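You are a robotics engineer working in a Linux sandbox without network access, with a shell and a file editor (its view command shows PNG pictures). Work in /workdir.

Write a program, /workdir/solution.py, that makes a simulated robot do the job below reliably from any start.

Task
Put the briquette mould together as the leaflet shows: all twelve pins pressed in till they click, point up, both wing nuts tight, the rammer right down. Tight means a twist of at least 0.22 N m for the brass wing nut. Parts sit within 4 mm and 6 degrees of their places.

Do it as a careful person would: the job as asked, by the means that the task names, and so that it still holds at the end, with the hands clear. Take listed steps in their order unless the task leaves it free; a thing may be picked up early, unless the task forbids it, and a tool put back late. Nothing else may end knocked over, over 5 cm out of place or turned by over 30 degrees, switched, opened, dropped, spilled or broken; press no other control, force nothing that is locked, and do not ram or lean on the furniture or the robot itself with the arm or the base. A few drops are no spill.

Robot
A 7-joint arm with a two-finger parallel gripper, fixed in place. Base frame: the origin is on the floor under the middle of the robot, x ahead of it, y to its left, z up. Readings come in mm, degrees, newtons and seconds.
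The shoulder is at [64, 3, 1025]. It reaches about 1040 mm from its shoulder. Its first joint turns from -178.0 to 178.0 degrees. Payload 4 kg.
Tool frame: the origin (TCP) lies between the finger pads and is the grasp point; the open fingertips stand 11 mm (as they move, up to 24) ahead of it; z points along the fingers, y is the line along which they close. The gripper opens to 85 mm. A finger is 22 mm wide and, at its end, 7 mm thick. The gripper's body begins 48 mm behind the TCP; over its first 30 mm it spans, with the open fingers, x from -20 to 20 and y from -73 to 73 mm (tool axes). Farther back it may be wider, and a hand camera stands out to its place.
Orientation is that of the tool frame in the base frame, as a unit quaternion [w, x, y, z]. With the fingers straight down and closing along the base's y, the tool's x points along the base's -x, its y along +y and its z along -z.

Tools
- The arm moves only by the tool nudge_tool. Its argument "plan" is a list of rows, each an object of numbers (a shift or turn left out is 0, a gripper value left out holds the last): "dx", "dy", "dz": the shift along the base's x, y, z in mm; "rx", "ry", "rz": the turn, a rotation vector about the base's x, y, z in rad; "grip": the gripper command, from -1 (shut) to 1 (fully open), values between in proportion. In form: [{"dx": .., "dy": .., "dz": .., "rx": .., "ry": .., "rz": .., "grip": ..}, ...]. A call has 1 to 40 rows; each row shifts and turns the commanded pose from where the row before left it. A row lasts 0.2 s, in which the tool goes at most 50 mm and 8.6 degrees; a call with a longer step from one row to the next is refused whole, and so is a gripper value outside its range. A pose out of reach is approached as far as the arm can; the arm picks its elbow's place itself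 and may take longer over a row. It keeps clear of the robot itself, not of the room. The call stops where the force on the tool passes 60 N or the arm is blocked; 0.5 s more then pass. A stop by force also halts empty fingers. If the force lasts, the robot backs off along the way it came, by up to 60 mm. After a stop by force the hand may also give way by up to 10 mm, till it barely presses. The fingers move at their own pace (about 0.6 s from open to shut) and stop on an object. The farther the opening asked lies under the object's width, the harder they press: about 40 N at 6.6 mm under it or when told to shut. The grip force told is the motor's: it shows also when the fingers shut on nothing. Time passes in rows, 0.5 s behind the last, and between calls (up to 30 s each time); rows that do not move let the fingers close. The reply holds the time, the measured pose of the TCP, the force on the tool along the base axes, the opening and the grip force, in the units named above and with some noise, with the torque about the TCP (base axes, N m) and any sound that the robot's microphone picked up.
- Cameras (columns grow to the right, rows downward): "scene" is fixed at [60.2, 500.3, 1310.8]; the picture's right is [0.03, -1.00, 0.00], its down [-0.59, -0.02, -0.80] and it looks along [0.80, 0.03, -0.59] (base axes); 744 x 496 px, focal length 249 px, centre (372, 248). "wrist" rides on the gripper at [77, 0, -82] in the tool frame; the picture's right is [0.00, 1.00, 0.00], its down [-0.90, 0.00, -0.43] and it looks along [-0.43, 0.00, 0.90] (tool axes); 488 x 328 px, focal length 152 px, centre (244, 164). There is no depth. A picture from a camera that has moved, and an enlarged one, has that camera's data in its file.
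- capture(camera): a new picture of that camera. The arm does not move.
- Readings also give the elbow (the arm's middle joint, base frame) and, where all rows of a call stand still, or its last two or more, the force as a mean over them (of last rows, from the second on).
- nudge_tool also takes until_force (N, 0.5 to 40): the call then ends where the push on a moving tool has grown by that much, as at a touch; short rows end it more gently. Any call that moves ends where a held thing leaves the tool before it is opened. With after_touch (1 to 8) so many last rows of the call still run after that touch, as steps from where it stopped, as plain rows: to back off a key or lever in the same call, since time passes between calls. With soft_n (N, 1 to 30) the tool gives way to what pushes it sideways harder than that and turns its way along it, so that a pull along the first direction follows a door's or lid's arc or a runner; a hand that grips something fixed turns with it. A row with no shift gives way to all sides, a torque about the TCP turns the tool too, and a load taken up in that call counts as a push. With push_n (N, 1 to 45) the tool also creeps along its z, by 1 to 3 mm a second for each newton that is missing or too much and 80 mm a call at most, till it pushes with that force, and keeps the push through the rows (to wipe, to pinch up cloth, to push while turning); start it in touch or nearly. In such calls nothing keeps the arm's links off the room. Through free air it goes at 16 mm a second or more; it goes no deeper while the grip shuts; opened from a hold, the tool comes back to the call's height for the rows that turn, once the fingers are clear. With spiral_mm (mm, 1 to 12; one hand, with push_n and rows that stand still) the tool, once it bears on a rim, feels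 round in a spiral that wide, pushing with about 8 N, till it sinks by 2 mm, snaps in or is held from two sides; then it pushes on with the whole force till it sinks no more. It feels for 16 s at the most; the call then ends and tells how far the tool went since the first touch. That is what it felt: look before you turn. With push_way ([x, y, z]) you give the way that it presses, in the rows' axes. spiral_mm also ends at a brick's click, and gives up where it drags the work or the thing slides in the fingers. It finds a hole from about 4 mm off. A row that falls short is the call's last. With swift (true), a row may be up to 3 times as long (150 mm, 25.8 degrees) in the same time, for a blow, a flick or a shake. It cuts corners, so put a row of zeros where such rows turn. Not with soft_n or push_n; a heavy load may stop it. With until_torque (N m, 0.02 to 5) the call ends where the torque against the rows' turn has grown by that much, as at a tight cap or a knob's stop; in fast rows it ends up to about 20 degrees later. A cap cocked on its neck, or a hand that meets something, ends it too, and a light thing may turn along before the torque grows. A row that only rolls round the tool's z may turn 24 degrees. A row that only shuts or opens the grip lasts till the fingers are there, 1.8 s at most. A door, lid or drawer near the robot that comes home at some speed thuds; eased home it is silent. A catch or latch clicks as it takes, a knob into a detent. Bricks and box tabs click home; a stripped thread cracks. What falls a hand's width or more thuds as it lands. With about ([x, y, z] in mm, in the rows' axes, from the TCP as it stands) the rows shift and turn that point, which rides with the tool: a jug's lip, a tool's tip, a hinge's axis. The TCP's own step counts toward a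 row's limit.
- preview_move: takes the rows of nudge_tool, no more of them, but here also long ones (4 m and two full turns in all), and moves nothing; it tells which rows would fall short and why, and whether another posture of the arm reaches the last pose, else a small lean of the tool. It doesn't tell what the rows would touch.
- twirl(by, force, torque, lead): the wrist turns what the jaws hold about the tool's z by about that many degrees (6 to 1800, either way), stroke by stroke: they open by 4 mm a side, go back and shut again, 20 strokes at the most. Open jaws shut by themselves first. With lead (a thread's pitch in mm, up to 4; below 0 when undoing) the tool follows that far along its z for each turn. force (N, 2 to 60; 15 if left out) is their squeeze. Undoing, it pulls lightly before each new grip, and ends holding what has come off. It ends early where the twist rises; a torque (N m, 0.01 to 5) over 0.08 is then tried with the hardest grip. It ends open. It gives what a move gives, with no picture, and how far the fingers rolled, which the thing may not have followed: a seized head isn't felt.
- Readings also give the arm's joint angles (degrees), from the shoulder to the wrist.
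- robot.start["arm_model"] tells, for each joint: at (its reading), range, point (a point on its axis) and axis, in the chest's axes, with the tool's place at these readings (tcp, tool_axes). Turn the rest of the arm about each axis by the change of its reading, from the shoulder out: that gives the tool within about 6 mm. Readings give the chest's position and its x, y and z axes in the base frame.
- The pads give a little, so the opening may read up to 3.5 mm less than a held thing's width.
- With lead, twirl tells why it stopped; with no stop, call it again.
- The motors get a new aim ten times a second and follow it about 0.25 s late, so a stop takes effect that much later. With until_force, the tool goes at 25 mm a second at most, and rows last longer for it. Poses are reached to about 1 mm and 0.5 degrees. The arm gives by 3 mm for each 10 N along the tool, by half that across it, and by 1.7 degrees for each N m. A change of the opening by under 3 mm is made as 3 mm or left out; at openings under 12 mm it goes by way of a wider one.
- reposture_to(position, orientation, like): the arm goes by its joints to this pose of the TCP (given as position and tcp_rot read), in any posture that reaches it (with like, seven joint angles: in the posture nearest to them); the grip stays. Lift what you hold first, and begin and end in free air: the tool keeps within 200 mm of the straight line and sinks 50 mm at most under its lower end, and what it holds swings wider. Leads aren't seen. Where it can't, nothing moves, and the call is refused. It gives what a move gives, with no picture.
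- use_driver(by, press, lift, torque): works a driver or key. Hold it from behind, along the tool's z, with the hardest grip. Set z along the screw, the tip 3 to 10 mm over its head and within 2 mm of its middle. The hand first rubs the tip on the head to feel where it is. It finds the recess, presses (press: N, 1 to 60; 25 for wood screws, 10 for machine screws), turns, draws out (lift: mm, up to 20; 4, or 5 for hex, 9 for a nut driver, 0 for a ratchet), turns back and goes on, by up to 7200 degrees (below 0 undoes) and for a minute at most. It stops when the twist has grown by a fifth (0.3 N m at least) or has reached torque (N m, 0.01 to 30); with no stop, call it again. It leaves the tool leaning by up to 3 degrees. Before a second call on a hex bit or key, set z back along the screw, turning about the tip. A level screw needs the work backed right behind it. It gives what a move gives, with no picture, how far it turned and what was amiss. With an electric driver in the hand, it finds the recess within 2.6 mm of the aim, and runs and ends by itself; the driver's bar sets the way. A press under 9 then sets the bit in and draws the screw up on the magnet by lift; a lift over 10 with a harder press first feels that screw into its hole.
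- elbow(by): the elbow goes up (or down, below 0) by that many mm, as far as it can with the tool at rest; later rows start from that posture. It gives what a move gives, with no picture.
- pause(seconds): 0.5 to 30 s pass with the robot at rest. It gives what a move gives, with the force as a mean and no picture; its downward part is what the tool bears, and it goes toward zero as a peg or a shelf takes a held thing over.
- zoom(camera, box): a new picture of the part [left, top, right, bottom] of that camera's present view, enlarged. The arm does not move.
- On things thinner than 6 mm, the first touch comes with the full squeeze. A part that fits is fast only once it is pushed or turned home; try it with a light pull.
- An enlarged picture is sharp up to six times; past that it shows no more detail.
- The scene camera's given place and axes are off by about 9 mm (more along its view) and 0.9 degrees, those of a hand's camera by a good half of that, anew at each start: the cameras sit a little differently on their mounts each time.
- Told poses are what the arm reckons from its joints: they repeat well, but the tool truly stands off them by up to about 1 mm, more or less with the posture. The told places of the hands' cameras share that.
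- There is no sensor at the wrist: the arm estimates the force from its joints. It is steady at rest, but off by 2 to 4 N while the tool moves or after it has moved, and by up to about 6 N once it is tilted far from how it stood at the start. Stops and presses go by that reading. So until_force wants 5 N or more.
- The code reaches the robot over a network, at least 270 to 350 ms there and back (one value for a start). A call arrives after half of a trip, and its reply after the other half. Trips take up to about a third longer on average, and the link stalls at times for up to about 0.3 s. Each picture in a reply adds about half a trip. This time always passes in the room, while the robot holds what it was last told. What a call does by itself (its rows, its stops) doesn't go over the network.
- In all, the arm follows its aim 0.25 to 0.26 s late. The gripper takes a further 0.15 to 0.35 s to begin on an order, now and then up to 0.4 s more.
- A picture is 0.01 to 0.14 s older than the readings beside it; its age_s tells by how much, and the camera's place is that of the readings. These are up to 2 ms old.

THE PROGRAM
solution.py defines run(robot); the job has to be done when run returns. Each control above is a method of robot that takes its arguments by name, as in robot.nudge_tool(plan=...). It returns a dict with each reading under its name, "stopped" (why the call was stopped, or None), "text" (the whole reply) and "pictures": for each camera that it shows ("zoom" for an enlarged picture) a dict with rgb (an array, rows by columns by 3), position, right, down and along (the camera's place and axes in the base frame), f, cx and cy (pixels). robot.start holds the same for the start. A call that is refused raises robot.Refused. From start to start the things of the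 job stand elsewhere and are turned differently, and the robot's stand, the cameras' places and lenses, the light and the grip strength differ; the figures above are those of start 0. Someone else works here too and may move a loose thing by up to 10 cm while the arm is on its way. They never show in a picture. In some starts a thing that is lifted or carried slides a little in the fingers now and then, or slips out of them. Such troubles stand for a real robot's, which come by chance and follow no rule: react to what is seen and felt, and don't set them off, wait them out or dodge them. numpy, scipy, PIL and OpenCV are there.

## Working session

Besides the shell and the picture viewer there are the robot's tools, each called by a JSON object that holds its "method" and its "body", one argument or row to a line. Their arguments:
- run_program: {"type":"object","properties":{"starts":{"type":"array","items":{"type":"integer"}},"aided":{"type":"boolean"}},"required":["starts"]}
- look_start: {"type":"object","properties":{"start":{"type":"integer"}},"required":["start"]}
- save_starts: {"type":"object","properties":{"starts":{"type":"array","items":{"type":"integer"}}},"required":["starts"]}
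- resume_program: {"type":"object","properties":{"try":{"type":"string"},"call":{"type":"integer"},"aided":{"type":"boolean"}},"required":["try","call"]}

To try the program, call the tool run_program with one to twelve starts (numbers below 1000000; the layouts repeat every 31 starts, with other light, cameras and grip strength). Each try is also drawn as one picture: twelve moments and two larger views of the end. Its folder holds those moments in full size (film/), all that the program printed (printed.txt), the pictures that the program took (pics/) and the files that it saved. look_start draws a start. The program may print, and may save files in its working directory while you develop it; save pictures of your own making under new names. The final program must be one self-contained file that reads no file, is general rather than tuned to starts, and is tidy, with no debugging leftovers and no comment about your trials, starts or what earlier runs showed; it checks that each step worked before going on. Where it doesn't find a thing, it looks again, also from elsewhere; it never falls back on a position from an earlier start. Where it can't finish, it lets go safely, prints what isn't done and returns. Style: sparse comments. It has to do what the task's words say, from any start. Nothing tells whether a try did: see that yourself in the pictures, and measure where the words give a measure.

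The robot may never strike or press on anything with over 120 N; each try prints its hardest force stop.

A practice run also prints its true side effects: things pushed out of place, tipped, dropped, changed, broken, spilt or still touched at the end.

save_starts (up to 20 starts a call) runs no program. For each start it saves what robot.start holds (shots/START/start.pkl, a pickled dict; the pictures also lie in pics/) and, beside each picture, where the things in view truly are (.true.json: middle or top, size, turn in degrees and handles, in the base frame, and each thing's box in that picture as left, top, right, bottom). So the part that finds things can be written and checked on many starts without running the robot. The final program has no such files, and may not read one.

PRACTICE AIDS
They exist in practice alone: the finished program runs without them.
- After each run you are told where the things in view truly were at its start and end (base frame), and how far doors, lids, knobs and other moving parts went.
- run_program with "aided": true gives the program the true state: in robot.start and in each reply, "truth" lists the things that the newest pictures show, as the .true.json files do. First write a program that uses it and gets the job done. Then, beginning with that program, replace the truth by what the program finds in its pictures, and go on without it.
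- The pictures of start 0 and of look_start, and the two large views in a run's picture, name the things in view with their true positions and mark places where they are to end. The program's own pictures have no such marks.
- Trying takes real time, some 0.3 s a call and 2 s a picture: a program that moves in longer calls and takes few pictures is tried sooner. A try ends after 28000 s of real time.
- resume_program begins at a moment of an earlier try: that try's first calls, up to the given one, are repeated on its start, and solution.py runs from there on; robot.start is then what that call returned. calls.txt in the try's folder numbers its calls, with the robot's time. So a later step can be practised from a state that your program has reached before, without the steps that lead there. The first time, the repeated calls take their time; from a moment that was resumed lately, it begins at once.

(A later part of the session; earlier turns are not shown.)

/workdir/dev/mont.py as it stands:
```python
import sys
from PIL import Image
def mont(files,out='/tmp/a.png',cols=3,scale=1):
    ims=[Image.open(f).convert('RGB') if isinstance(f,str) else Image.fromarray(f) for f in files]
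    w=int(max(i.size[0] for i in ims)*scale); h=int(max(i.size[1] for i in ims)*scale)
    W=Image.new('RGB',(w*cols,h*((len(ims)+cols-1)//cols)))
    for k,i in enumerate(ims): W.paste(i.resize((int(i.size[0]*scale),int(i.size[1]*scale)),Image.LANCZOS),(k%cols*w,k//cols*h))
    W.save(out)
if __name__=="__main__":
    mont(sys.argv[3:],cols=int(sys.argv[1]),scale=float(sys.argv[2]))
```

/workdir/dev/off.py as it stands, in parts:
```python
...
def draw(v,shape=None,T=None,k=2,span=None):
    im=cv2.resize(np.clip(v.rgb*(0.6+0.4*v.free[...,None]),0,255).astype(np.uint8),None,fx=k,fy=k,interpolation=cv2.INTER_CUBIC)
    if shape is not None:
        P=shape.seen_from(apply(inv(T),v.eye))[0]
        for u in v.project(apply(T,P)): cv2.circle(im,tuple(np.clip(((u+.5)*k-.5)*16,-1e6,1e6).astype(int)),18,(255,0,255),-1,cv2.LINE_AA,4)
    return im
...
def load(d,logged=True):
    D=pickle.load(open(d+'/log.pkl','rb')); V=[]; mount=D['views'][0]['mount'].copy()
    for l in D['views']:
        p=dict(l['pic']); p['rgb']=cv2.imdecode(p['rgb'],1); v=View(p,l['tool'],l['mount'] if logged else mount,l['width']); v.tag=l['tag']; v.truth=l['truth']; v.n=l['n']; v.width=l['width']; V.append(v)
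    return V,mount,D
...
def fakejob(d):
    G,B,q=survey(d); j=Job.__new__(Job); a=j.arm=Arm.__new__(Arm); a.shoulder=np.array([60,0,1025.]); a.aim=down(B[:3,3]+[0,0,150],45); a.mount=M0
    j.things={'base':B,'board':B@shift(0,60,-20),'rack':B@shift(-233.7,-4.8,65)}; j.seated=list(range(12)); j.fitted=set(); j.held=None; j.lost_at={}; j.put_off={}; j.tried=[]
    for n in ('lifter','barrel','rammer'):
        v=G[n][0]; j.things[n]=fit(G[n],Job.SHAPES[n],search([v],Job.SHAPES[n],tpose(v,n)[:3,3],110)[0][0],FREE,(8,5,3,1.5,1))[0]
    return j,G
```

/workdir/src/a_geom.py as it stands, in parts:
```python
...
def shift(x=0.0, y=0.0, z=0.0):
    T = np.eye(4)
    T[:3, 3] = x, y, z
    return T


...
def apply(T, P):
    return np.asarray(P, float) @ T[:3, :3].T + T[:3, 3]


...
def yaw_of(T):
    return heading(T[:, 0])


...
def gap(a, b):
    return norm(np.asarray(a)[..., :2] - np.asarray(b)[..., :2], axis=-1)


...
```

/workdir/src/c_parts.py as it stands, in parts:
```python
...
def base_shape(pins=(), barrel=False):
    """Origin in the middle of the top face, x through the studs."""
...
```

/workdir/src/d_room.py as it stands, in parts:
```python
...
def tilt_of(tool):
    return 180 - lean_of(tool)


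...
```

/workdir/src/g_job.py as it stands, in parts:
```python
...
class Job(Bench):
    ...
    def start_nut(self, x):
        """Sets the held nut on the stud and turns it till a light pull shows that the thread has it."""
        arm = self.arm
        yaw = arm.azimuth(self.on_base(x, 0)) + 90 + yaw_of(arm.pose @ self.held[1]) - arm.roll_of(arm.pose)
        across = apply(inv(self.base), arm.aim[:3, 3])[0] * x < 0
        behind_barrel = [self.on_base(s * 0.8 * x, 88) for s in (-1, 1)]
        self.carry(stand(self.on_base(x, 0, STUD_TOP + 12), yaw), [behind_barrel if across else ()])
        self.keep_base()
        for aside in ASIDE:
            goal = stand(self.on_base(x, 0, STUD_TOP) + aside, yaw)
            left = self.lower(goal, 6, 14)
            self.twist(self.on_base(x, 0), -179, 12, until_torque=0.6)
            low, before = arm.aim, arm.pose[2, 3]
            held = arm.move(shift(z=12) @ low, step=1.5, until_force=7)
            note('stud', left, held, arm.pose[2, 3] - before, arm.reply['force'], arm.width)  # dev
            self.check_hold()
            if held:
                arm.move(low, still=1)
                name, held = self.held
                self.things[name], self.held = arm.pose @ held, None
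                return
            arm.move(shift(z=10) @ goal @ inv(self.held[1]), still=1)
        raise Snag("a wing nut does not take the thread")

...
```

```bash
cd /workdir; grep -h -E "\] survey|\] rack|\] board" runs/026_start*/notes.txt | cut -c1-150; echo; awk '/checkpoint 6/,/checkpoint 7/' runs/026_start8/notes.txt | cut -c1-190 | head -75
```

```text
[26 58] board [-0.3  0.  -0.5  0.1 -0.   0.1] 0.88
[26 58] survey lifter [653.1 169.9 746.7] y135.0 l0.0 0.58 [([654.0, 166.0, 767.0], -45.0, 0)]
[26 58] survey barrel [862.9 131.7 746.7] y130.0 l0.0 0.83 [([864.0, 130.0, 784.0], 128.0, 0)]
[26 58] survey rammer [493.1 573.9 746.7] y15.0 l0.0 0.71 [([495.0, 573.0, 805.0], 14.0, 0)]
[32 71] rack [-233.5   -5.    65. ] y-179.9 l0.0 0.61
[26 62] board [-1.   0.1 -0.5  0.  -0.   0. ] 0.82
[26 62] survey lifter [501.1 676.9 746.4] y75.0 l0.0 0.53 [([689.0, 272.0, 767.0], -45.0, 0)]
[26 62] survey barrel [924.9 188.7 746.4] y50.0 l0.0 0.71 [([926.0, 188.0, 784.0], 51.0, 0)]
[26 62] survey rammer [689.1 278.9 746.4] y45.0 l0.0 0.35 [([505.0, 673.0, 805.0], 163.0, 0)]
[32 75] rack [-234.2   -4.2   65. ] y-179.9 l0.0 0.6
[26 58] board [-0.6 -0.4 -0.5  0.  -0.1  0. ] 0.88
[26 58] survey lifter [548.8 208.9 747.1] y45.0 l0.0 0.55 [([548.0, 204.0, 767.0], -138.0, 0)]
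[26 58] survey barrel [790.7 230.8 747.1] y35.0 l0.0 0.69 [([791.0, 230.0, 784.0], -146.0, 0)]
[26 58] survey rammer [388.8 658.9 747.1] y80.0 l0.0 0.68 [([389.0, 659.0, 805.0], -9.0, 0)]
[32 71] rack [-233.5   -5.    65. ] y-180.0 l0.0 0.63
[26 60] board [-0.3 -0.  -0.6  0.1 -0.1  0.1] 0.88
[26 60] survey lifter [689.  205.2 746.4] y135.0 l0.0 0.6 [([689.0, 202.0, 767.0], -45.0, 0)]
[26 60] survey barrel [944.6 168.9 746.4] y155.0 l0.0 0.84 [([946.0, 167.0, 784.0], 155.0, 0)]
[26 60] survey rammer [507.4 651.6 746.4] y70.0 l0.0 0.68 [([507.0, 651.0, 805.0], 73.0, 0)]
[32 73] rack [-234.2   -5.7   65. ] y-179.9 l0.0 0.59
[26 61] board [ 0.4 -1.2 -0.7  0.   0.  -0.1] 0.84
[26 61] survey lifter [739.4 186.9 746.5] y35.0 l0.0 0.53 [([738.0, 184.0, 767.0], 34.0, 0)]
[26 61] survey barrel [1019.9  149.5  746.5] y140.0 l0.0 0.68 [([1020.0, 150.0, 784.0], -38.0, 0)]
[26 61] survey rammer [602.9 626.4 746.5] y85.0 l0.0 0.7 [([602.0, 626.0, 805.0], -96.0, 0)]
[32 75] rack [-234.3   -4.2   65. ] y179.9 l0.0 0.58
[26 62] board [-0.4 -0.4 -0.4  0.   0.   0. ] 0.93
[26 62] survey lifter [653.2 239.5 746.1] y135.0 l0.0 0.61 [([654.0, 237.0, 767.0], -45.0, 0)]
[26 62] survey barrel [847.3 247.6 746.1] y135.0 l0.0 0.88 [([848.0, 248.0, 784.0], -45.0, 0)]
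[26 62] survey rammer [449.2 685.4 746.1] y60.0 l0.0 0.69 [([449.0, 685.0, 805.0], -121.0, 0)]
[32 76] rack [-234.2   -4.2   65. ] y180.0 l0.0 0.61

[249 538] == checkpoint 6
[251 543] base [ 0.7  0.5 -0. ] 0.91
[257 554] locate barrel 0.83 [1020.6  149.6  746.5] y142.3 l0.0 0.7 [([1020.0, 150.0, 784.0], -38.0, 0)]
[257 554] grasp [-36.2  39.3  79.1] -130.0 55.0 to [201.  -41.2 -20.6] y180.0 l0.0
[259 561] unwound 480 [5.7, 23.8, 2.5, 76.1, -1.3, 80.0, 1.4]
[261 566] check barrel [-0.1  0.4  0.  -0.   0.  -0.1] 0.74
[263 571] take barrel [-0.4  0.8  0.3 -0.3 -0.   0.2] tilt 55.0 width 3.5 6.1 [-2.2, -1.2, -0.3] [([1019.0, 149.0, 785.0], -36.0, 0)]
[265 572] held barrel [-1.8 -1.6  0.7 -1.   0.5  1.2] 0.91 [1014.5  147.4  747.4] y143.2 l2.0 [([1016.0, 149.0, 785.0], -37.0, 0)]
[268 583] set barrel 4.04 5.8 [([723.0, 184.0, 787.0], -46.0, 3)]
[272 591] base [-0.1 -0.1  0. ] 0.91
[278 602] locate barrel 0.89 [724.5 184.1 745.7] y133.9 l0.0 0.71 [([724.0, 184.0, 784.0], -46.0, 0)]
[278 602] grasp [ 0.  53.  81.5] 180.0 0.0
[280 607] check barrel [-0.3  0.6  0.  -0.  -0.  -0. ] 0.6
[282 612] take barrel [ 0.1 -0.4 -0.4 -0.  -0.1  0. ] tilt 0.0 width 3.5 3.8 [-1.3, -0.3, 1.7] [([724.0, 184.0, 784.0], -46.0, 0)]
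[284 614] held barrel [ 0.   0.2 -0.8  0.3  0.3  0.7] 0.73 [723.3 185.1 766.2] y134.7 l0.7 [([723.0, 184.0, 805.0], -46.0, 1)]
[286 620] held barrel [-0.6 -1.7  0.9 -0.8  0.2 -0.5] 0.62 [608.2 352.5 857.2] y134.6 l0.9 [([608.0, 353.0, 894.0], -46.0, 1)]
[287 620] base [ 1.2 -1.6  0.1] 0.85
[289 625] slip on barrel 30 0.4 [-1.1, 0.2, -3.8] [([609.0, 352.0, 839.0], -45.0, 1)]
[290 625] held barrel [-0.6  0.4  0.1  0.1  0.5  0.1] 0.62 [608.8 351.5 801.3] y135.2 l0.5 [([609.0, 351.0, 839.0], -45.0, 1)]
[292 629] slip on barrel 0 14.34 [-1.7, 1.8, -3.7] [([609.0, 352.0, 823.0], -45.0, 0)]
[293 629] held barrel [ 0.1  0.9 -0.4  0.2 -0.1 -0.1] 0.59 [608.6 353.1 785.1] y135.3 l0.4 [([609.0, 353.0, 823.0], -45.0, 0)]
[295 632] held barrel [ 0.2 -0.7  0.3  0.1 -0.2  0.1] 0.56 [609.2 350.7 856.8] y135.3 l0.2 [([609.0, 351.0, 895.0], -45.0, 0)]
[296 632] base [ 1.3 -1.2 -0.1] 0.77
[298 638] slip on barrel 30 0.01 [-0.4, 1.2, -3.5] [([612.0, 350.0, 839.0], -45.0, 0)]
[299 638] held barrel [ 0.4  0.7 -0.5  0.2 -0.2  0.1] 0.63 [612.3 350.9 800.6] y135.4 l0.5 [([612.0, 350.0, 839.0], -45.0, 0)]
[301 642] slip on barrel 0 15.8 [-1.1, -0.2, -0.3] [([612.0, 351.0, 827.0], -45.0, 1)]
[302 642] held barrel [ 0.7  1.   0.4  0.6 -0.6 -0.2] 0.58 [613.5 352.  788. ] y135.2 l1.7 [([612.0, 351.0, 827.0], -45.0, 1)]
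[304 645] held barrel [-1.  -1.9  0.  -0.9  0.8 -0. ] 0.61 [609.7 349.6 854.8] y135.2 l1.0 [([610.0, 350.0, 892.0], -45.0, 2)]
[305 645] base [ 0.7 -0.8 -0. ] 0.72
[307 651] slip on barrel 30 -0.29 [-0.4, 0.9, -3.2] [([610.0, 351.0, 838.0], -45.0, 1)]
[308 651] held barrel [-0.2  0.5 -0.   0.2  0.2  0.2] 0.62 [609.7 351.6 800.6] y135.3 l0.5 [([610.0, 351.0, 838.0], -45.0, 1)]
[310 654] slip on barrel 0 16.66 [-0.1, 1.0, -0.6] [([611.0, 352.0, 827.0], -45.0, 1)]
[311 654] held barrel [ 0.7  1.1 -0.1  0.4 -0.4 -0.3] 0.59 [611.6 353.5 788.3] y135.2 l1.4 [([611.0, 352.0, 827.0], -45.0, 1)]
[313 658] held barrel [-0.7 -1.2  0.1 -0.3  0.3  0.3] 0.63 [610.6 348.1 854.4] y135.3 l0.6 [([611.0, 349.0, 892.0], -45.0, 1)]
[314 658] base [ 0.7 -0.8 -0. ] 0.72
[316 663] slip on barrel 30 0.57 [-0.4, -0.4, -2.8] [([612.0, 351.0, 839.0], -45.0, 1)]
[317 663] held barrel [ 0.3  0.7 -0.8  0.1 -0.1  0.1] 0.66 [612.7 351.4 800.7] y135.4 l0.1 [([613.0, 351.0, 839.0], -45.0, 1)]
[319 667] slip on barrel 0 15.85 [-1.1, 1.0, -2.2] [([613.0, 351.0, 827.0], -45.0, 1)]
[320 667] held barrel [ 0.8  0.9  0.7  0.4 -0.5 -0.3] 0.6 [614.5 352.5 788.2] y135.2 l1.4 [([614.0, 351.0, 827.0], -45.0, 1)]
[322 670] held barrel [-1.1 -1.9  0.2 -0.7  0.5  0.3] 0.65 [611.3 347.6 854.5] y135.4 l0.7 [([612.0, 348.0, 892.0], -45.0, 1)]
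[323 670] base [ 0.6 -0.5  0.1] 0.74
[325 676] slip on barrel 30 0.54 [0.7, 0.5, -3.3] [([611.0, 348.0, 839.0], -45.0, 1)]
[326 676] held barrel [ 0.1  0.6 -0.5  0.1  0.3 -0. ] 0.69 [610.8 348.5 800.9] y135.4 l0.4 [([611.0, 348.0, 839.0], -45.0, 1)]
[328 680] slip on barrel 0 16.09 [-2.1, 0.5, -0.3] [([612.0, 349.0, 827.0], -45.0, 1)]
[328 680] SNAG the barrel does not go down
[331 689] set barrel 0.13 3.8 [([752.0, 199.0, 785.0], -45.0, 0)]
[336 697] base [-1.2  1.8 -0.1] 0.62
[342 708] locate barrel 0.89 [751.6 198.9 746.1] y135.5 l0.0 0.76 [([752.0, 199.0, 784.0], -45.0, 0)]
[342 708] grasp [-0.  53.  81.5] 180.0 0.0
[344 714] check barrel [-0.2  0.2 -0.  -0.  -0.  -0.1] 0.57
[346 718] take barrel [ 0.1  0.1  0.1  0.2 -0.1 -0.1] tilt 0.0 width 3.5 3.8 [-1.5, 0.0, 1.0] [([752.0, 199.0, 784.0], -44.0, 0)]
[348 720] held barrel [-0.3  0.2 -1.2  0.2  0.7  0.9] 0.74 [750.9 199.5 767. ] y136.4 l0.9 [([751.0, 199.0, 805.0], -44.0, 1)]
[350 726] held barrel [-0.2 -1.6  0.8 -0.6 -0.3 -0.3] 0.59 [611.1 349.  856.9] y135.1 l0.6 [([611.0, 350.0, 894.0], -45.0, 1)]
[351 726] base [ 1.1 -1.9  0.1] 0.8
[353 732] slip on barrel 30 -0.8 [0.0, -0.6, -4.2] [([613.0, 349.0, 838.0], -45.0, 1)]
[354 732] held barrel [ 0.5  1.1 -0.6  0.3 -0.1 -0.1] 0.65 [613.4 349.7 799.5] y135.0 l0.2 [([613.0, 348.0, 838.0], -45.0, 1)]
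[356 736] slip on barrel 0 15.5 [-1.0, 0.4, -1.8] [([614.0, 349.0, 827.0], -45.0, 1)]
[357 736] held barrel [ 0.4  0.7  0.5  0.5 -0.6  0.1] 0.59 [614.8 350.1 788.1] y135.0 l1.9 [([614.0, 349.0, 827.0], -45.0, 1)]
[359 739] held barrel [-0.9 -1.6  0.2 -0.7  0.6 -0. ] 0.65 [611.9 346.8 855.2] y135.1 l0.8 [([612.0, 348.0, 893.0], -45.0, 1)]
[360 739] base [ 0.8 -0.6 -0. ] 0.72
[362 744] slip on barrel 30 -0.18 [-0.9, 0.7, -3.1] [([614.0, 347.0, 838.0], -45.0, 1)]
[363 744] held barrel [ 0.3  1.1 -0.6  0.2  0.1  0.1] 0.67 [614.5 347.6 799.9] y135.1 l0.3 [([614.0, 347.0, 838.0], -45.0, 1)]
[365 748] slip on barrel 0 16.0 [-0.4, -1.3, -0.1] [([615.0, 348.0, 827.0], -45.0, 1)]
[366 748] held barrel [ 0.7  0.7  0.4  0.5 -0.5 -0.1] 0.65 [616.1 349.2 788.1] y135.1 l1.5 [([615.0, 348.0, 827.0], -45.0, 1)]
[368 751] held barrel [-1.  -1.8  0.1 -0.7  0.4  0. ] 0.67 [612.3 346.4 855.2] y135.1 l0.7 [([613.0, 347.0, 893.0], -45.0, 1)]
[369 751] base [ 0.9 -0.7  0. ] 0.74
[371 757] slip on barrel 30 -0.37 [0.4, 0.9, -4.3] [([613.0, 349.0, 838.0], -45.0, 1)]
[372 757] held barrel [ 0.4  0.8 -0.4  0.2  0.1 -0.1] 0.7 [613.1 349.  800. ] y135.2 l0.2 [([613.0, 349.0, 839.0], -45.0, 1)]
[374 761] slip on barrel 0 16.22 [-1.5, -0.3, 0.2] [([614.0, 350.0, 827.0], -45.0, 1)]
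[375 761] held barrel [ 0.9  1.1  0.2  0.6 -0.8  0.1] 0.6 [614.7 350.7 787.8] y135.7 l1.4 [([614.0, 350.0, 827.0], -45.0, 1)]
[377 764] held barrel [-1.1 -1.9  0.3 -0.8  0.7 -0.1] 0.62 [613.3 345.  854.7] y135.1 l1.3 [([614.0, 346.0, 893.0], -45.0, 2)]
[378 764] base [ 0.8 -0.9 -0. ] 0.77
[380 770] slip on barrel 30 -0.42 [0.0, -0.2, -1.3] [([615.0, 349.0, 838.0], -45.0, 1)]
[381 770] held barrel [ 0.1  1.1 -0.9  0.2  0.2  0.1] 0.65 [615.7 349.3 799.6] y135.7 l0.3 [([615.0, 349.0, 838.0], -45.0, 1)]
[383 773] slip on barrel 0 15.42 [-1.4, 0.5, 0.0] [([616.0, 349.0, 827.0], -45.0, 1)]
```

```bash
cd /workdir; cat > /tmp/k11.py <<'E'
exec(open('/workdir/dev/off.py').read())
V,m,D=load('runs/026_start8'); B=D['state']['cp']['6'][1][1]['things']['base']
ims=[]
for n in (251,287,296,290): 
    v=[v for v in V if v.n==n][0]; ims.append(draw(v,base_shape(range(12)),B,k=1.4))
mont(ims,cols=2,scale=1)
E
python /tmp/k11.py;  awk '/checkpoint 6/,/checkpoint 7/' runs/026_start8/notes.txt | cut -c1-150 | tail -42; grep -B6 -A8 "not seen on" runs/026_start8/notes.txt | cut -c1-150
```

```text
[366 748] held barrel [ 0.7  0.7  0.4  0.5 -0.5 -0.1] 0.65 [616.1 349.2 788.1] y135.1 l1.5 [([615.0, 348.0, 827.0], -45.0, 1)]
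[368 751] held barrel [-1.  -1.8  0.1 -0.7  0.4  0. ] 0.67 [612.3 346.4 855.2] y135.1 l0.7 [([613.0, 347.0, 893.0], -45.0, 1)]
[369 751] base [ 0.9 -0.7  0. ] 0.74
[371 757] slip on barrel 30 -0.37 [0.4, 0.9, -4.3] [([613.0, 349.0, 838.0], -45.0, 1)]
[372 757] held barrel [ 0.4  0.8 -0.4  0.2  0.1 -0.1] 0.7 [613.1 349.  800. ] y135.2 l0.2 [([613.0, 349.0, 839.0], -45.0, 1)]
[374 761] slip on barrel 0 16.22 [-1.5, -0.3, 0.2] [([614.0, 350.0, 827.0], -45.0, 1)]
[375 761] held barrel [ 0.9  1.1  0.2  0.6 -0.8  0.1] 0.6 [614.7 350.7 787.8] y135.7 l1.4 [([614.0, 350.0, 827.0], -45.0, 1)]
[377 764] held barrel [-1.1 -1.9  0.3 -0.8  0.7 -0.1] 0.62 [613.3 345.  854.7] y135.1 l1.3 [([614.0, 346.0, 893.0], -45.0, 2)]
[378 764] base [ 0.8 -0.9 -0. ] 0.77
[380 770] slip on barrel 30 -0.42 [0.0, -0.2, -1.3] [([615.0, 349.0, 838.0], -45.0, 1)]
[381 770] held barrel [ 0.1  1.1 -0.9  0.2  0.2  0.1] 0.65 [615.7 349.3 799.6] y135.7 l0.3 [([615.0, 349.0, 838.0], -45.0, 1)]
[383 773] slip on barrel 0 15.42 [-1.4, 0.5, 0.0] [([616.0, 349.0, 827.0], -45.0, 1)]
[384 773] held barrel [ 1.1  0.7  0.7  0.6 -0.9 -0. ] 0.64 [617.3 350.  787.7] y135.7 l1.7 [([616.0, 349.0, 827.0], -45.0, 1)]
[386 777] held barrel [ 0.2 -6.4  6.  -0.5 -2.9 -0.6] 0.29 [614.7 340.5 861.1] y135.1 l3.0 [([612.0, 345.0, 885.0], -44.0, 5)]
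[387 777] base [ 0.8 -4.3  2.3] 0.34
[390 786] set barrel 9.31 3.8 [([752.0, 198.0, 785.0], -44.0, 0)]
[395 795] base [ 0.1  0.2 -0.1] 0.53
[395 795] SNAG the base has moved
[398 798] base [-3.7  3.5  0. ] 0.6
[404 809] locate barrel 0.87 [751.8 198.  746. ] y136.2 l0.0 0.79 [([752.0, 198.0, 784.0], -44.0, 0)]
[404 809] grasp [ 4.  53.  80.6] 180.0 16.0
[406 814] check barrel [ 0.1  0.3  0.   0.   0.  -0.1] 0.72
[408 819] take barrel [ 0.3  0.3 -0.5  0.   0.2 -0.2] tilt 16.0 width 3.5 4.5 [-0.9, -0.3, 1.5] [([752.0, 198.0, 784.0], -44.0, 0)]
[410 821] held barrel [-3.7 -0.7 -3.3 -1.1  3.   2.5] 0.8 [747.8 197.  764. ] y138.5 l3.3 [([749.0, 198.0, 802.0], -43.0, 4)]
[412 827] held barrel [ 0.2 -1.2  0.2 -1.1 -1.  -0.8] 0.68 [612.3 348.5 857.2] y134.2 l1.8 [([611.0, 350.0, 895.0], -46.0, 2)]
[413 827] base [ 2.1 -2.4  0.1] 0.39
[416 838] set barrel -1.5 4.8 [([751.0, 200.0, 784.0], -46.0, 0)]
[421 847] base [-3.3  3.5 -0. ] 0.9
[421 847] SNAG the base has moved
[424 850] base [-0.1  0.1  0. ] 0.91
[430 861] locate barrel 0.87 [751.5 199.8 745.6] y134.1 l0.0 0.74 [([751.0, 200.0, 784.0], -46.0, 0)]
[430 861] grasp [-0.  53.  81.5] -0.0 0.0
[432 866] check barrel [-0.1 -0.1  0.   0.  -0.  -0.3] 0.4
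[434 870] take barrel [ 0.1  0.8  0.  -0.3 -0.1 -0.2] tilt 0.0 width 3.5 3.8 [-1.0, -0.9, 2.1] [([752.0, 200.0, 784.0], -46.0, 0)]
[436 872] held barrel [ 0.2 -0.6 -0.5 -0.9  0.2  0.1] 0.7 [751.2 199.6 767. ] y133.8 l0.7 [([751.0, 200.0, 805.0], -46.0, 1)]
[438 878] held barrel [-1.4 -0.6  0.4 -0.6  0.9  0.3] 0.55 [606.9 352.5 856.3] y135.4 l1.1 [([607.0, 353.0, 894.0], -45.0, 1)]
[439 878] base [-0.5  0.7  0.1] 0.79
[441 884] slip on barrel 30 -0.7 [-1.2, -0.3, -4.3] [([607.0, 355.0, 838.0], -45.0, 0)]
[442 884] held barrel [ 0.9  0.7 -0.1  0.8 -0.5  0.1] 0.72 [607.6 354.7 800. ] y135.4 l0.7 [([607.0, 355.0, 838.0], -45.0, 0)]
[444 888] slip on barrel 0 0.24 [-1.4, -0.6, -2.0] [([607.0, 354.0, 809.0], -45.0, 0)]
[450 903] seat barrel [-2.6 -0.3  1.3 -0.1  2.6  0.5] 0.67 [([608.0, 355.0, 809.0], -45.0, 0)]
[450 903] == checkpoint 7
[619 1355] stud -6.31 True 0.0 [-3.2, 0.1, -0.5] 16.6
[622 1359] on stud 88.2 0.93 [-0.3 -0.1  1.6] 0.1
[627 1372] on stud 87.28 0.96 [-0.2 -0.1 22.4] -0.01
[632 1385] on stud 86.87 0.96 [ 0.   0.1 22.5] 0.01
[637 1399] on stud 85.2 0.48 [0.  1.2 2. ] 0.06
[642 1413] on stud 83.12 0.35 [ 0.  -0.   3.6] 0.14
[642 1413] SNAG a wing nut was not seen on its stud
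[649 1426] nut nut 1 [553.1 409.4 860.6] 0.78 ('[-80.7   3.9  84.3] y69.5 l0.4', array([0., 0., 1.])) []
[651 1431] base [ 1.1  1.5 -1.1] 0.83
[654 1435] on stud 84.06 0.93 [0.1 0.4 0.1] 0.02
[659 1443] on stud 84.51 0.93 [0.4 0.1 0.3] 0.1
[664 1458] on stud 83.95 0.92 [ 0.4  0.  -0.6] 0.13
[669 1470] on stud 83.38 0.9 [0.6 0.1 1.2] 0.16
[674 1483] on stud 82.44 0.92 [ 0.3 -0.   0.3] 0.11
[679 1497] on stud 81.99 0.89 [0.4 0.2 0.6] -0.02
```

View /tmp/a.png

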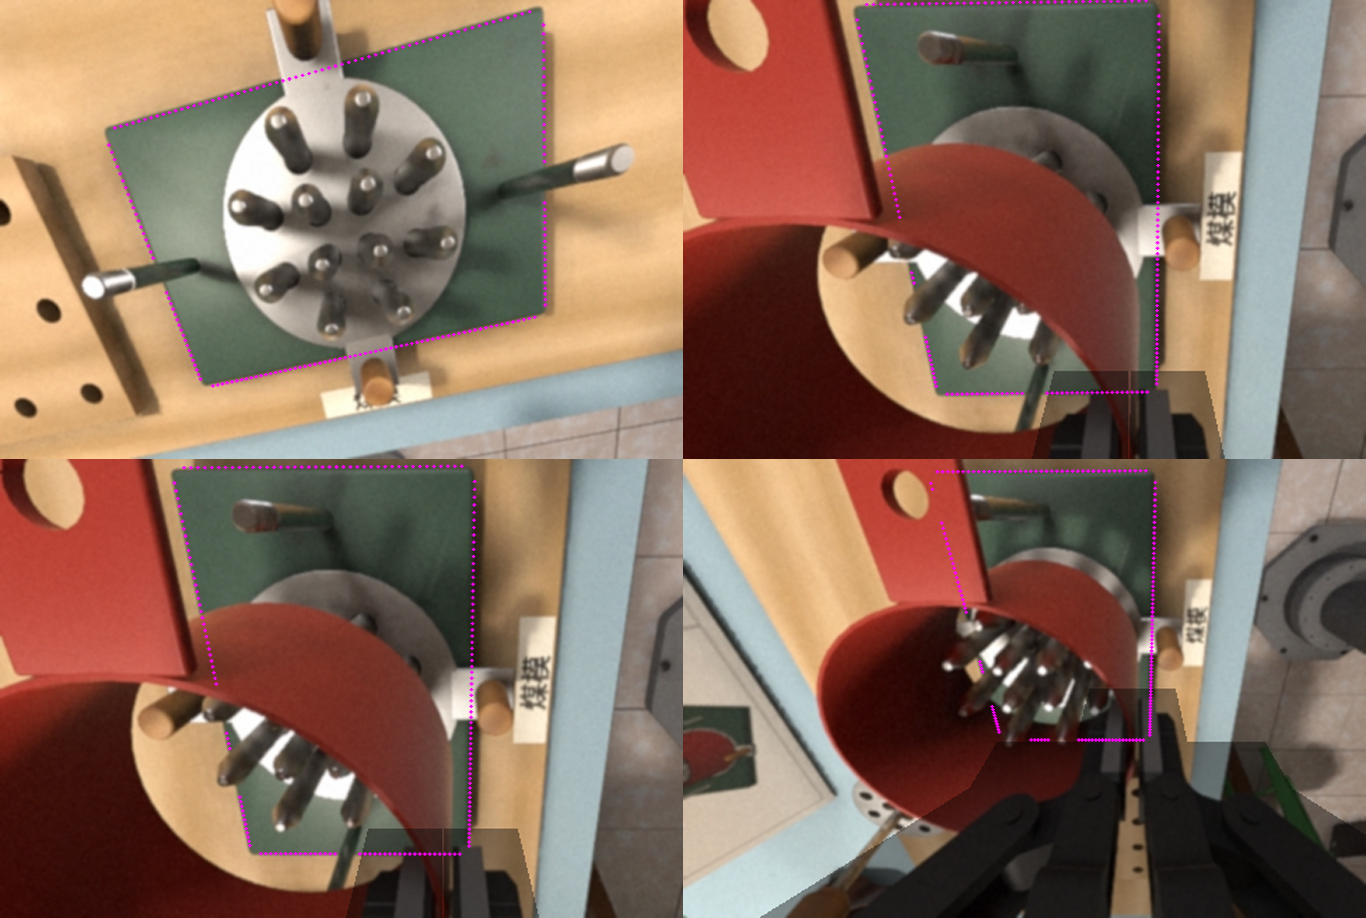

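```bash
cd /workdir; cat > /tmp/k11.py <<'E'
exec(open('/workdir/dev/off.py').read())
V,m,D=load('runs/026_start8'); B=D['state']['cp']['8'][1][1]['things']['base']
for n,name,kw,r in D['calls']:
    if 616<=n<=643 and name=='nudge_tool':
        T=shift(*r['position']); T[:3,:3]=Rotation.from_quat(np.roll(r['tcp_rot'],-1)).as_matrix()
        print(n,len(kw['plan']),apply(inv(B),r['position']).round(1),'yaw %.0f tilt %.1f'%(yaw_of(T),tilt_of(T)),r['force'],r['moment'][2],r['gripper_width'],(r['stopped'] or '')[:50],np.round(r['joint angles']))
ims=[draw(v,k=0.9) for v in V if 620<=v.n<=643]
mont(ims,cols=3,scale=1)
E
python /tmp/k11.py; grep -h "on stud" runs/026_start[369]/notes.txt | awk '{print $(NF-1)}' | tr -d ']' | paste -sd' ' | cut -c1-900
```

```text
616 2 [-78.8   0.6 133. ] yaw 130 tilt 0.4 [-1.1, 0.0, 0.2] -0.03 16.6  [37. 53. -7. 51.  6. 77. 88.]
617 6 [-79.8   0.3 114.3] yaw 130 tilt 0.4 [-1.0, 0.6, 1.9] 0.01 16.6 stopped in row 6: the force on the tool changed by [37. 54. -7. 52.  6. 74. 87.]
618 17 [-80.4   0.6 113.7] yaw -49 tilt 0.2 [-4.5, -0.8, -0.1] 0.15 16.6  [ 51.  55.  30.  53. -25.  77. -76.]
619 9 [-80.4   0.6 113.7] yaw -49 tilt 0.3 [-3.2, 0.1, -0.5] 0.12 16.6 stopped in row 5: the force on the tool changed by [ 51.  55.  30.  53. -25.  78. -76.]
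620 2 [-80.5   0.7 113.7] yaw -49 tilt 0.4 [-5.6, -0.5, -0.4] 0.1 16.6  [ 51.  55.  30.  52. -24.  78. -76.]
621 2 [-80.6   0.6 113.8] yaw -49 tilt 0.5 [-0.5, 0.7, 0.2] 0.1 49.9  [ 51.  55.  30.  53. -24.  77. -76.]
623 10 [-77.1   1.1 115.3] yaw 132 tilt 0.3 [-1.4, 0.2, -0.5] -0.03 49.9  [ 23.  62. -52.  50.  45.  83.  72.]
624 2 [-77.5   0.4 115.3] yaw 132 tilt 0.5 [-3.3, -1.1, -0.1] -0.05 16.6  [ 23.  62. -52.  50.  45.  84.  72.]
625 17 [-79.6   0.6 114.8] yaw -46 tilt 0.6 [-6.1, -1.3, 0.2] 0.02 15.7  [ 32.  55. -19.  51.  15.  76. -94.]
626 2 [-79.7   0.6 114.8] yaw -46 tilt 0.6 [-1.2, -0.3, 0.1] -0.01 49.9  [ 32.  55. -19.  51.  15.  76. -94.]
628 11 [-76.    1.5 115.8] yaw 156 tilt 0.4 [-0.9, -0.8, 0.2] 0.12 49.9  [ 22.  64. -56.  50.  48.  85.  95.]
629 2 [-76.2   1.9 116.1] yaw 156 tilt 0.4 [0.0, 0.5, 0.4] 0.11 16.6  [ 22.  64. -56.  50.  48.  85.  95.]
630 17 [-80.7   0.1 115.1] yaw -23 tilt 0.3 [-7.7, -0.1, -0.2] 0.02 15.7  [ 30.  56. -25.  52.  21.  76. -73.]
631 2 [-80.8   0.  115. ] yaw -23 tilt 0.3 [-1.7, -1.3, -1.0] 0.01 49.9  [ 30.  56. -25.  52.  21.  76. -73.]
633 11 [-74.3   2.2 114.6] yaw 180 tilt 0.8 [-0.7, 0.5, -0.6] 0.08 49.9  [ 20.  69. -70.  49.  60.  91. 115.]
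634 2 [-76.4   4.1 115.2] yaw 180 tilt 0.7 [0.2, 3.9, -0.3] 0.06 16.6  [ 20.  69. -70.  49.  60.  90. 115.]
635 17 [-80.9   0.4 114.3] yaw 1 tilt 0.1 [-10.1, 1.6, 0.7] 0.07 15.7  [ 28.  57. -31.  51.  26.  77. -52.]
636 2 [-81.1   0.4 114.3] yaw 1 tilt 0.1 [-1.9, -0.7, 0.8] 0.06 49.9  [ 29.  57. -31.  51.  26.  77. -52.]
638 10 [-71.9   2.7 113. ] yaw -177 tilt 0.7 [-2.6, -0.3, 0.4] -0.12 49.9  [ 21.  66. -62.  49.  53.  87. 120.]
639 2 [-75.6   5.9 113.7] yaw -177 tilt 0.7 [-0.3, 6.1, 0.2] -0.11 16.0  [ 21.  66. -62.  49.  53.  87. 120.]
640 17 [-82.4   0.4 113.3] yaw 4 tilt 0.6 [-11.9, 3.2, 2.2] 0.2 16.0  [ 29.  56. -28.  52.  23.  76. -48.]
641 2 [-82.5   0.4 113.4] yaw 4 tilt 0.6 [-0.9, -0.9, 0.9] 0.14 49.9  [ 29.  56. -28.  52.  23.  76. -48.]
643 3 [-71.8   3.2 153.6] yaw 3 tilt 0.8 [-1.0, 0.2, -1.0] 0.0 49.9  [ 30.  54. -27.  48.  23.  81. -46.]
 0.3 -0.6  0.6 0.4 0.4 0.1 -0.5 0.7 0.1  -1.8 -0.5 0.4 0.3 0.2 0.1 0.8 -0.1 -0.1 0.1 0.1 0.5 23.9 29.7 0.2 28.5 0.1 31.7 0.1 0.5 0.7 0.5 0.2 0.4  0.3 0.1 0.5 0.6 0.2 1.8 0.8  0.2 0.6 0.3 -0.3 0.3 -0.1 1.5 1.5 0.6 27.4 0.5 31.7 -0.2 27.3 29.8 -0.8 36.7   -0.1 -0.2  -0.1 -0.4 -0.4 0.3 -0.5  -0.2 0.8 0.6 -0.4 -0.1 0.2 0.9 -0.2 0.1 0.7 -0.3 0.1  28.4 29.9 0.2 25.6 25.6 28.2 31.7 -0.6 31.2
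```

View /tmp/a.png

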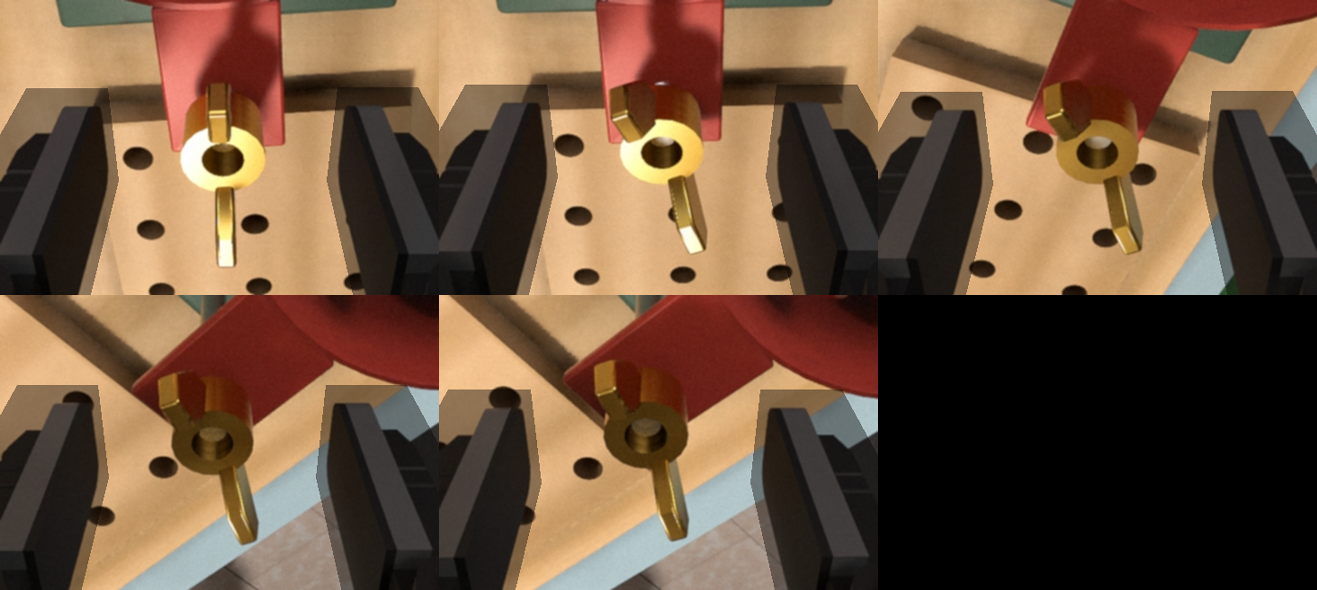

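```bash
cd /workdir; cat > /tmp/k12.py <<'E'
exec(open('/workdir/dev/off.py').read())
for d in sys.argv[1:]:
    D=pickle.load(open(d+'/log.pkl','rb')); cp=D['state']['cp']; B=cp['8'][1][1]['things']['base']; C=[c for c in D['calls'] if cp['7'][0]<c[0]<cp['9'][0] and c[1]=='nudge_tool']
    print(d,'r',gap(B[:3,3],cp['8'][1][0]['shoulder']).round()); out=[]
    for a,b,c in zip(C,C[1:],C[2:]):
        if 'until_torque' in c[2] and len(b[2]['plan'])==2 and a[3]['gripper_width']>45:
            f=lambda r:(lambda p:(p-[80*np.sign(p[0]),0,0])[:2].round(1))(apply(inv(B),r['position']))
            J=lambda r:np.round(r['joint angles'])[[2,6]].astype(int)
            out.append('%s%s>%s>%s%s'%(f(a[3]),J(a[3]),f(b[3]),f(c[3]),J(c[3])))
    for k in range(0,len(out),3): print('  ','   '.join(out[k:k+1]).replace('  ',' '))
E
python /tmp/k12.py runs/026_start[389]; python - <<'E'
import pickle,numpy as np
D=pickle.load(open('/workdir/runs/026_start8/log.pkl','rb'))
for n,name,kw,r in D['calls']:
    if n in(638,): print([ {k:round(v,2) for k,v in row.items() if abs(v)>0.005} for row in kw['plan']]); print(r['text'][:700])
E
```

```text
runs/026_start3 r 545.0
   [0.9 0.1][-60 59]>[ 0.9 -0.1]>[-0.  0.1][-18 -99]
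   [0.6 0.3][-81 52]>[0.6 0.1]>[0.1 0.2][ -50 -113]
   [ 0.5 -0.4][-81 56]>[ 0.7 -0.3]>[-0.  0.1][ -52 -110]
   [0.2 0.1][-82 58]>[0.3 0.1]>[0.2 0.1][ -53 -108]
   [ 1.6 -0.4][-86 46]>[ 1.5 -0.4]>[-0.5 -0.5][ -55 -120]
   [ 1.2 -1.1][-86 49]>[ 1.3 -0.7]>[-0.4 -0.6][ -56 -117]
   [ 2. -0.9][-87 52]>[ 1.9 -0.5]>[-0.7 -0.7][ -57 -114]
   [ 1. -0.8][-87 54]>[ 1. -0.8]>[ 0.4 -0.9][ -53 -109]
runs/026_start8 r 653.0
   [0.2 0.2][-42 78]>[ 0.2 -0.1]>[-1. 0.][-13 -92]
   [ 0.1 -0.4][-56 79]>[ 0.2 -0.3]>[-0.6 0.1][-15 -88]
   [-0.3 -0.5][-50 88]>[-0.3 -0.2]>[-0.5 -0.3][-13 -80]
   [-0.1 0.2][-47 95]>[-0.1 -0.1]>[ 0.1 -0.1][-10 -73]
   [4. 1.5][-56 95]>[3.8 1.9]>[-0.7 0.1][-25 -73]
   [1. 4.5][-32 -28]>[1. 4.5]>[0.9 4.5][ -14 -106]
   [1.4 4.2][-61 59]>[1.5 4.2]>[0.4 4.6][ -32 -110]
   [0.8 4. ][-63 63]>[1.1 4.3]>[0.8 4.2][ -34 -106]
runs/026_start9 r 588.0
   [ 1. -0.1][-60 62]>[1. 0.4]>[0.2 0.3][-21 -99]
   [0.3 0.1][-74 60]>[0.3 0.3]>[0.6 0.3][ -43 -106]
   [ 0.1 -0.1][-74 62]>[0. 0.1]>[0.8 0.1][ -45 -104]
   [0.3 0.4][-76 64]>[ 0.5 -0. ]>[ 0.3 -0. ][-59 -42]
   [ 1.2 -1. ][-67 61]>[ 0.9 -0.1]>[ 0.5 -0.1][ -32 -101]
   [ 1.2 -0.2][-76 61]>[1.3 0. ]>[ 0.1 -0.2][ -44 -106]
   [ 1.1 -0. ][-77 64]>[1.1 0.1]>[ 0.1 -0.5][ -46 -102]
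[{'rz': 0.4}, {'rz': 0.4}, {'rz': 0.4}, {'rz': 0.4}, {'rz': 0.4}, {'rz': 0.4}, {'rz': 0.4}, {'rz': 0.4}, {'dx': 1.94, 'dy': -1.45, 'dz': -1.59}, {}]
time_s: 1403.8
position: [559.3, 405.9, 879.5]
tcp_rot: [-0.006, -0.023, 1.0, 0.0]
force: [-2.6, -0.3, 0.4]
moment: [0.01, -0.34, -0.12]
gripper_width: 49.9
finger_force: 0.1
joint angles: [20.6, 65.9, -61.8, 48.9, 53.0, 87.1, 120.4]
elbow: [421.0, 126.2, 1202.0]
joints allow a turn about the tool's z of: [320.0, -60.0]
chest position: [-0.1, -0.1, 1024.6]
chest axes: [[1.0, 0.0, 0.0], [0.0, 1.0, 0.0], [0.0, 0.0, 1.0]]
```

```bash
cd /workdir; cat > /tmp/k13.py <<'E'
exec(open('/workdir/dev/off.py').read())
D=pickle.load(open(sys.argv[1]+'/log.pkl','rb')); B=D['state']['cp']['8'][1][1]['things']['base']; c=None
for n,name,kw,r in D['calls']:
    if int(sys.argv[2])<=n<=int(sys.argv[3]) and name=='nudge_tool':
        if c is not None: c=c+np.sum([[row.get(k,0) for k in('dx','dy','dz')] for row in kw['plan']],0)
        if r['stopped'] or c is None: c=np.array(r['position'])
        print(n,len(kw['plan']),[k for k in kw if k!='plan'],'cmd',apply(inv(B),c).round(1),'pos',apply(inv(B),r['position']).round(1),'F',(np.array(r['force'])@B[:3,:3]).round(1),np.round(r['joint angles'])[[2,6]],r['gripper_width'],(r['stopped'] or '')[-45:])
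E
python /tmp/k13.py runs/026_start8 615 660
```

```text
616 2 [] cmd [-78.8   0.6 133. ] pos [-78.8   0.6 133. ] F [-0.8 -0.8  0.2] [-7. 88.] 16.6 
617 6 ['until_force'] cmd [-79.8   0.3 114.3] pos [-79.8   0.3 114.3] F [-1.1 -0.3  1.9] [-7. 87.] 16.6  the row's line, as far along as the tool got
618 17 ['until_torque'] cmd [-79.6   1.3 113.7] pos [-80.4   0.6 113.7] F [-2.6 -3.7 -0.1] [ 30. -76.] 16.6 
619 9 ['until_force'] cmd [-80.4   0.6 113.7] pos [-80.4   0.6 113.7] F [-2.3 -2.2 -0.5] [ 30. -76.] 16.6  the row's line, as far along as the tool got
620 2 [] cmd [-80.4   0.6 113.6] pos [-80.5   0.7 113.7] F [-3.6 -4.3 -0.4] [ 30. -76.] 16.6 
621 2 [] cmd [-80.4   0.6 113.6] pos [-80.6   0.6 113.8] F [-0.8  0.1  0.2] [ 30. -76.] 49.9 
623 10 [] cmd [-78.5   0.8 115.5] pos [-77.1   1.1 115.3] F [-1.1 -0.8 -0.5] [-52.  72.] 49.9 
624 2 [] cmd [-78.5   0.8 115.5] pos [-77.5   0.4 115.3] F [-1.6 -3.1 -0.1] [-52.  72.] 16.6 
625 17 ['until_torque'] cmd [-78.5   0.8 114.9] pos [-79.6   0.6 114.8] F [-3.4 -5.2  0.2] [-19. -94.] 15.7 
626 2 [] cmd [-78.5   0.8 114.9] pos [-79.7   0.6 114.8] F [-0.6 -1.1  0.1] [-19. -94.] 49.9 
628 11 [] cmd [-77.5   1.  114.9] pos [-76.    1.5 115.8] F [-0.1 -1.2  0.2] [-56.  95.] 49.9 
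629 2 [] cmd [-77.5   1.  114.9] pos [-76.2   1.9 116.1] F [-0.4  0.4  0.4] [-56.  95.] 16.6 
630 17 ['until_torque'] cmd [-77.5   1.  114.3] pos [-80.7   0.1 115.1] F [-5.4 -5.5 -0.2] [-25. -73.] 15.7 
631 2 [] cmd [-77.5   1.  114.3] pos [-80.8   0.  115. ] F [-0.3 -2.1 -1. ] [-25. -73.] 49.9 
633 11 [] cmd [-75.4   1.7 113.6] pos [-74.3   2.2 114.6] F [-0.8 -0.1 -0.6] [-70. 115.] 49.9 
634 2 [] cmd [-75.4   1.7 113.6] pos [-76.4   4.1 115.2] F [-2.6  2.9 -0.3] [-70. 115.] 16.6 
635 17 ['until_torque'] cmd [-75.4   1.7 113. ] pos [-80.9   0.4 114.3] F [-8.3 -6.   0.7] [-31. -52.] 15.7 
636 2 [] cmd [-75.4   1.7 113. ] pos [-81.1   0.4 114.3] F [-0.9 -1.8  0.8] [-31. -52.] 49.9 
638 10 [] cmd [-73.    2.1 111.4] pos [-71.9   2.7 113. ] F [-1.6 -2.   0.4] [-62. 120.] 49.9 
639 2 [] cmd [-73.    2.1 111.4] pos [-75.6   5.9 113.7] F [-4.5  4.1  0.2] [-62. 120.] 16.0 
640 17 ['until_torque'] cmd [-73.    2.1 110.8] pos [-82.4   0.4 113.3] F [-10.7  -6.1   2.2] [-28. -48.] 16.0 
641 2 [] cmd [-73.    2.1 110.8] pos [-82.5   0.4 113.4] F [-0.  -1.3  0.9] [-28. -48.] 49.9 
643 3 [] cmd [-73.    2.1 150.8] pos [-71.8   3.2 153.6] F [-0.9 -0.6 -1. ] [-27. -46.] 49.9 
644 10 [] cmd [-197.5  -53.3  160.3] pos [-196.4  -52.5  163.8] F [-0.6 -0.7 -0.1] [-17. -92.] 0.0 
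646 12 [] cmd [-86.  -57.5 159.9] pos [-84.4 -56.8 162.7] F [-1.6 -0.8 -0.8] [-38. -18.] 0.0 
648 13 [] cmd [ 24.6 -75.4 160.1] pos [ 25.8 -74.5 163. ] F [-0.4 -2.8  0.1] [-59.  53.] 0.0 
650 13 [] cmd [-17.2 -75.2 156. ] pos [-16.  -74.6 158.8] F [ 0.2  0.1 -0.7] [-36. -17.] 0.0 
652 7 [] cmd [-80.3   3.4 116.4] pos [-78.9   4.  118.9] F [-0.7  0.   1. ] [-32. -28.] 49.6 
653 2 [] cmd [-80.3   3.4 116.4] pos [-79.1   4.1 118.8] F [-0.7  0.   1.1] [-32. -28.] 49.6 
655 3 [] cmd [-80.3   3.5 109. ] pos [-79.    4.5 112.2] F [-1.3 -1.2 -0.4] [-32. -28.] 49.6 
656 2 [] cmd [-80.3   3.5 109. ] pos [-79.    4.5 111.8] F [-1.3 -1.2 -0.4] [-32. -28.] 16.6 
657 10 ['until_torque'] cmd [-80.3   3.5 108.7] pos [-79.1   4.5 111.7] F [-0.5 -2.2  0.3] [ -14. -106.] 16.6 
658 2 [] cmd [-80.3   3.5 108.7] pos [-79.1   4.5 111.7] F [-0.6 -2.1  0.3] [ -14. -106.] 49.9 
660 10 [] cmd [-80.2   3.3 109.2] pos [-78.7   4.2 111.6] F [-0.1 -2.1  0.2] [-58.  58.] 49.9 
```

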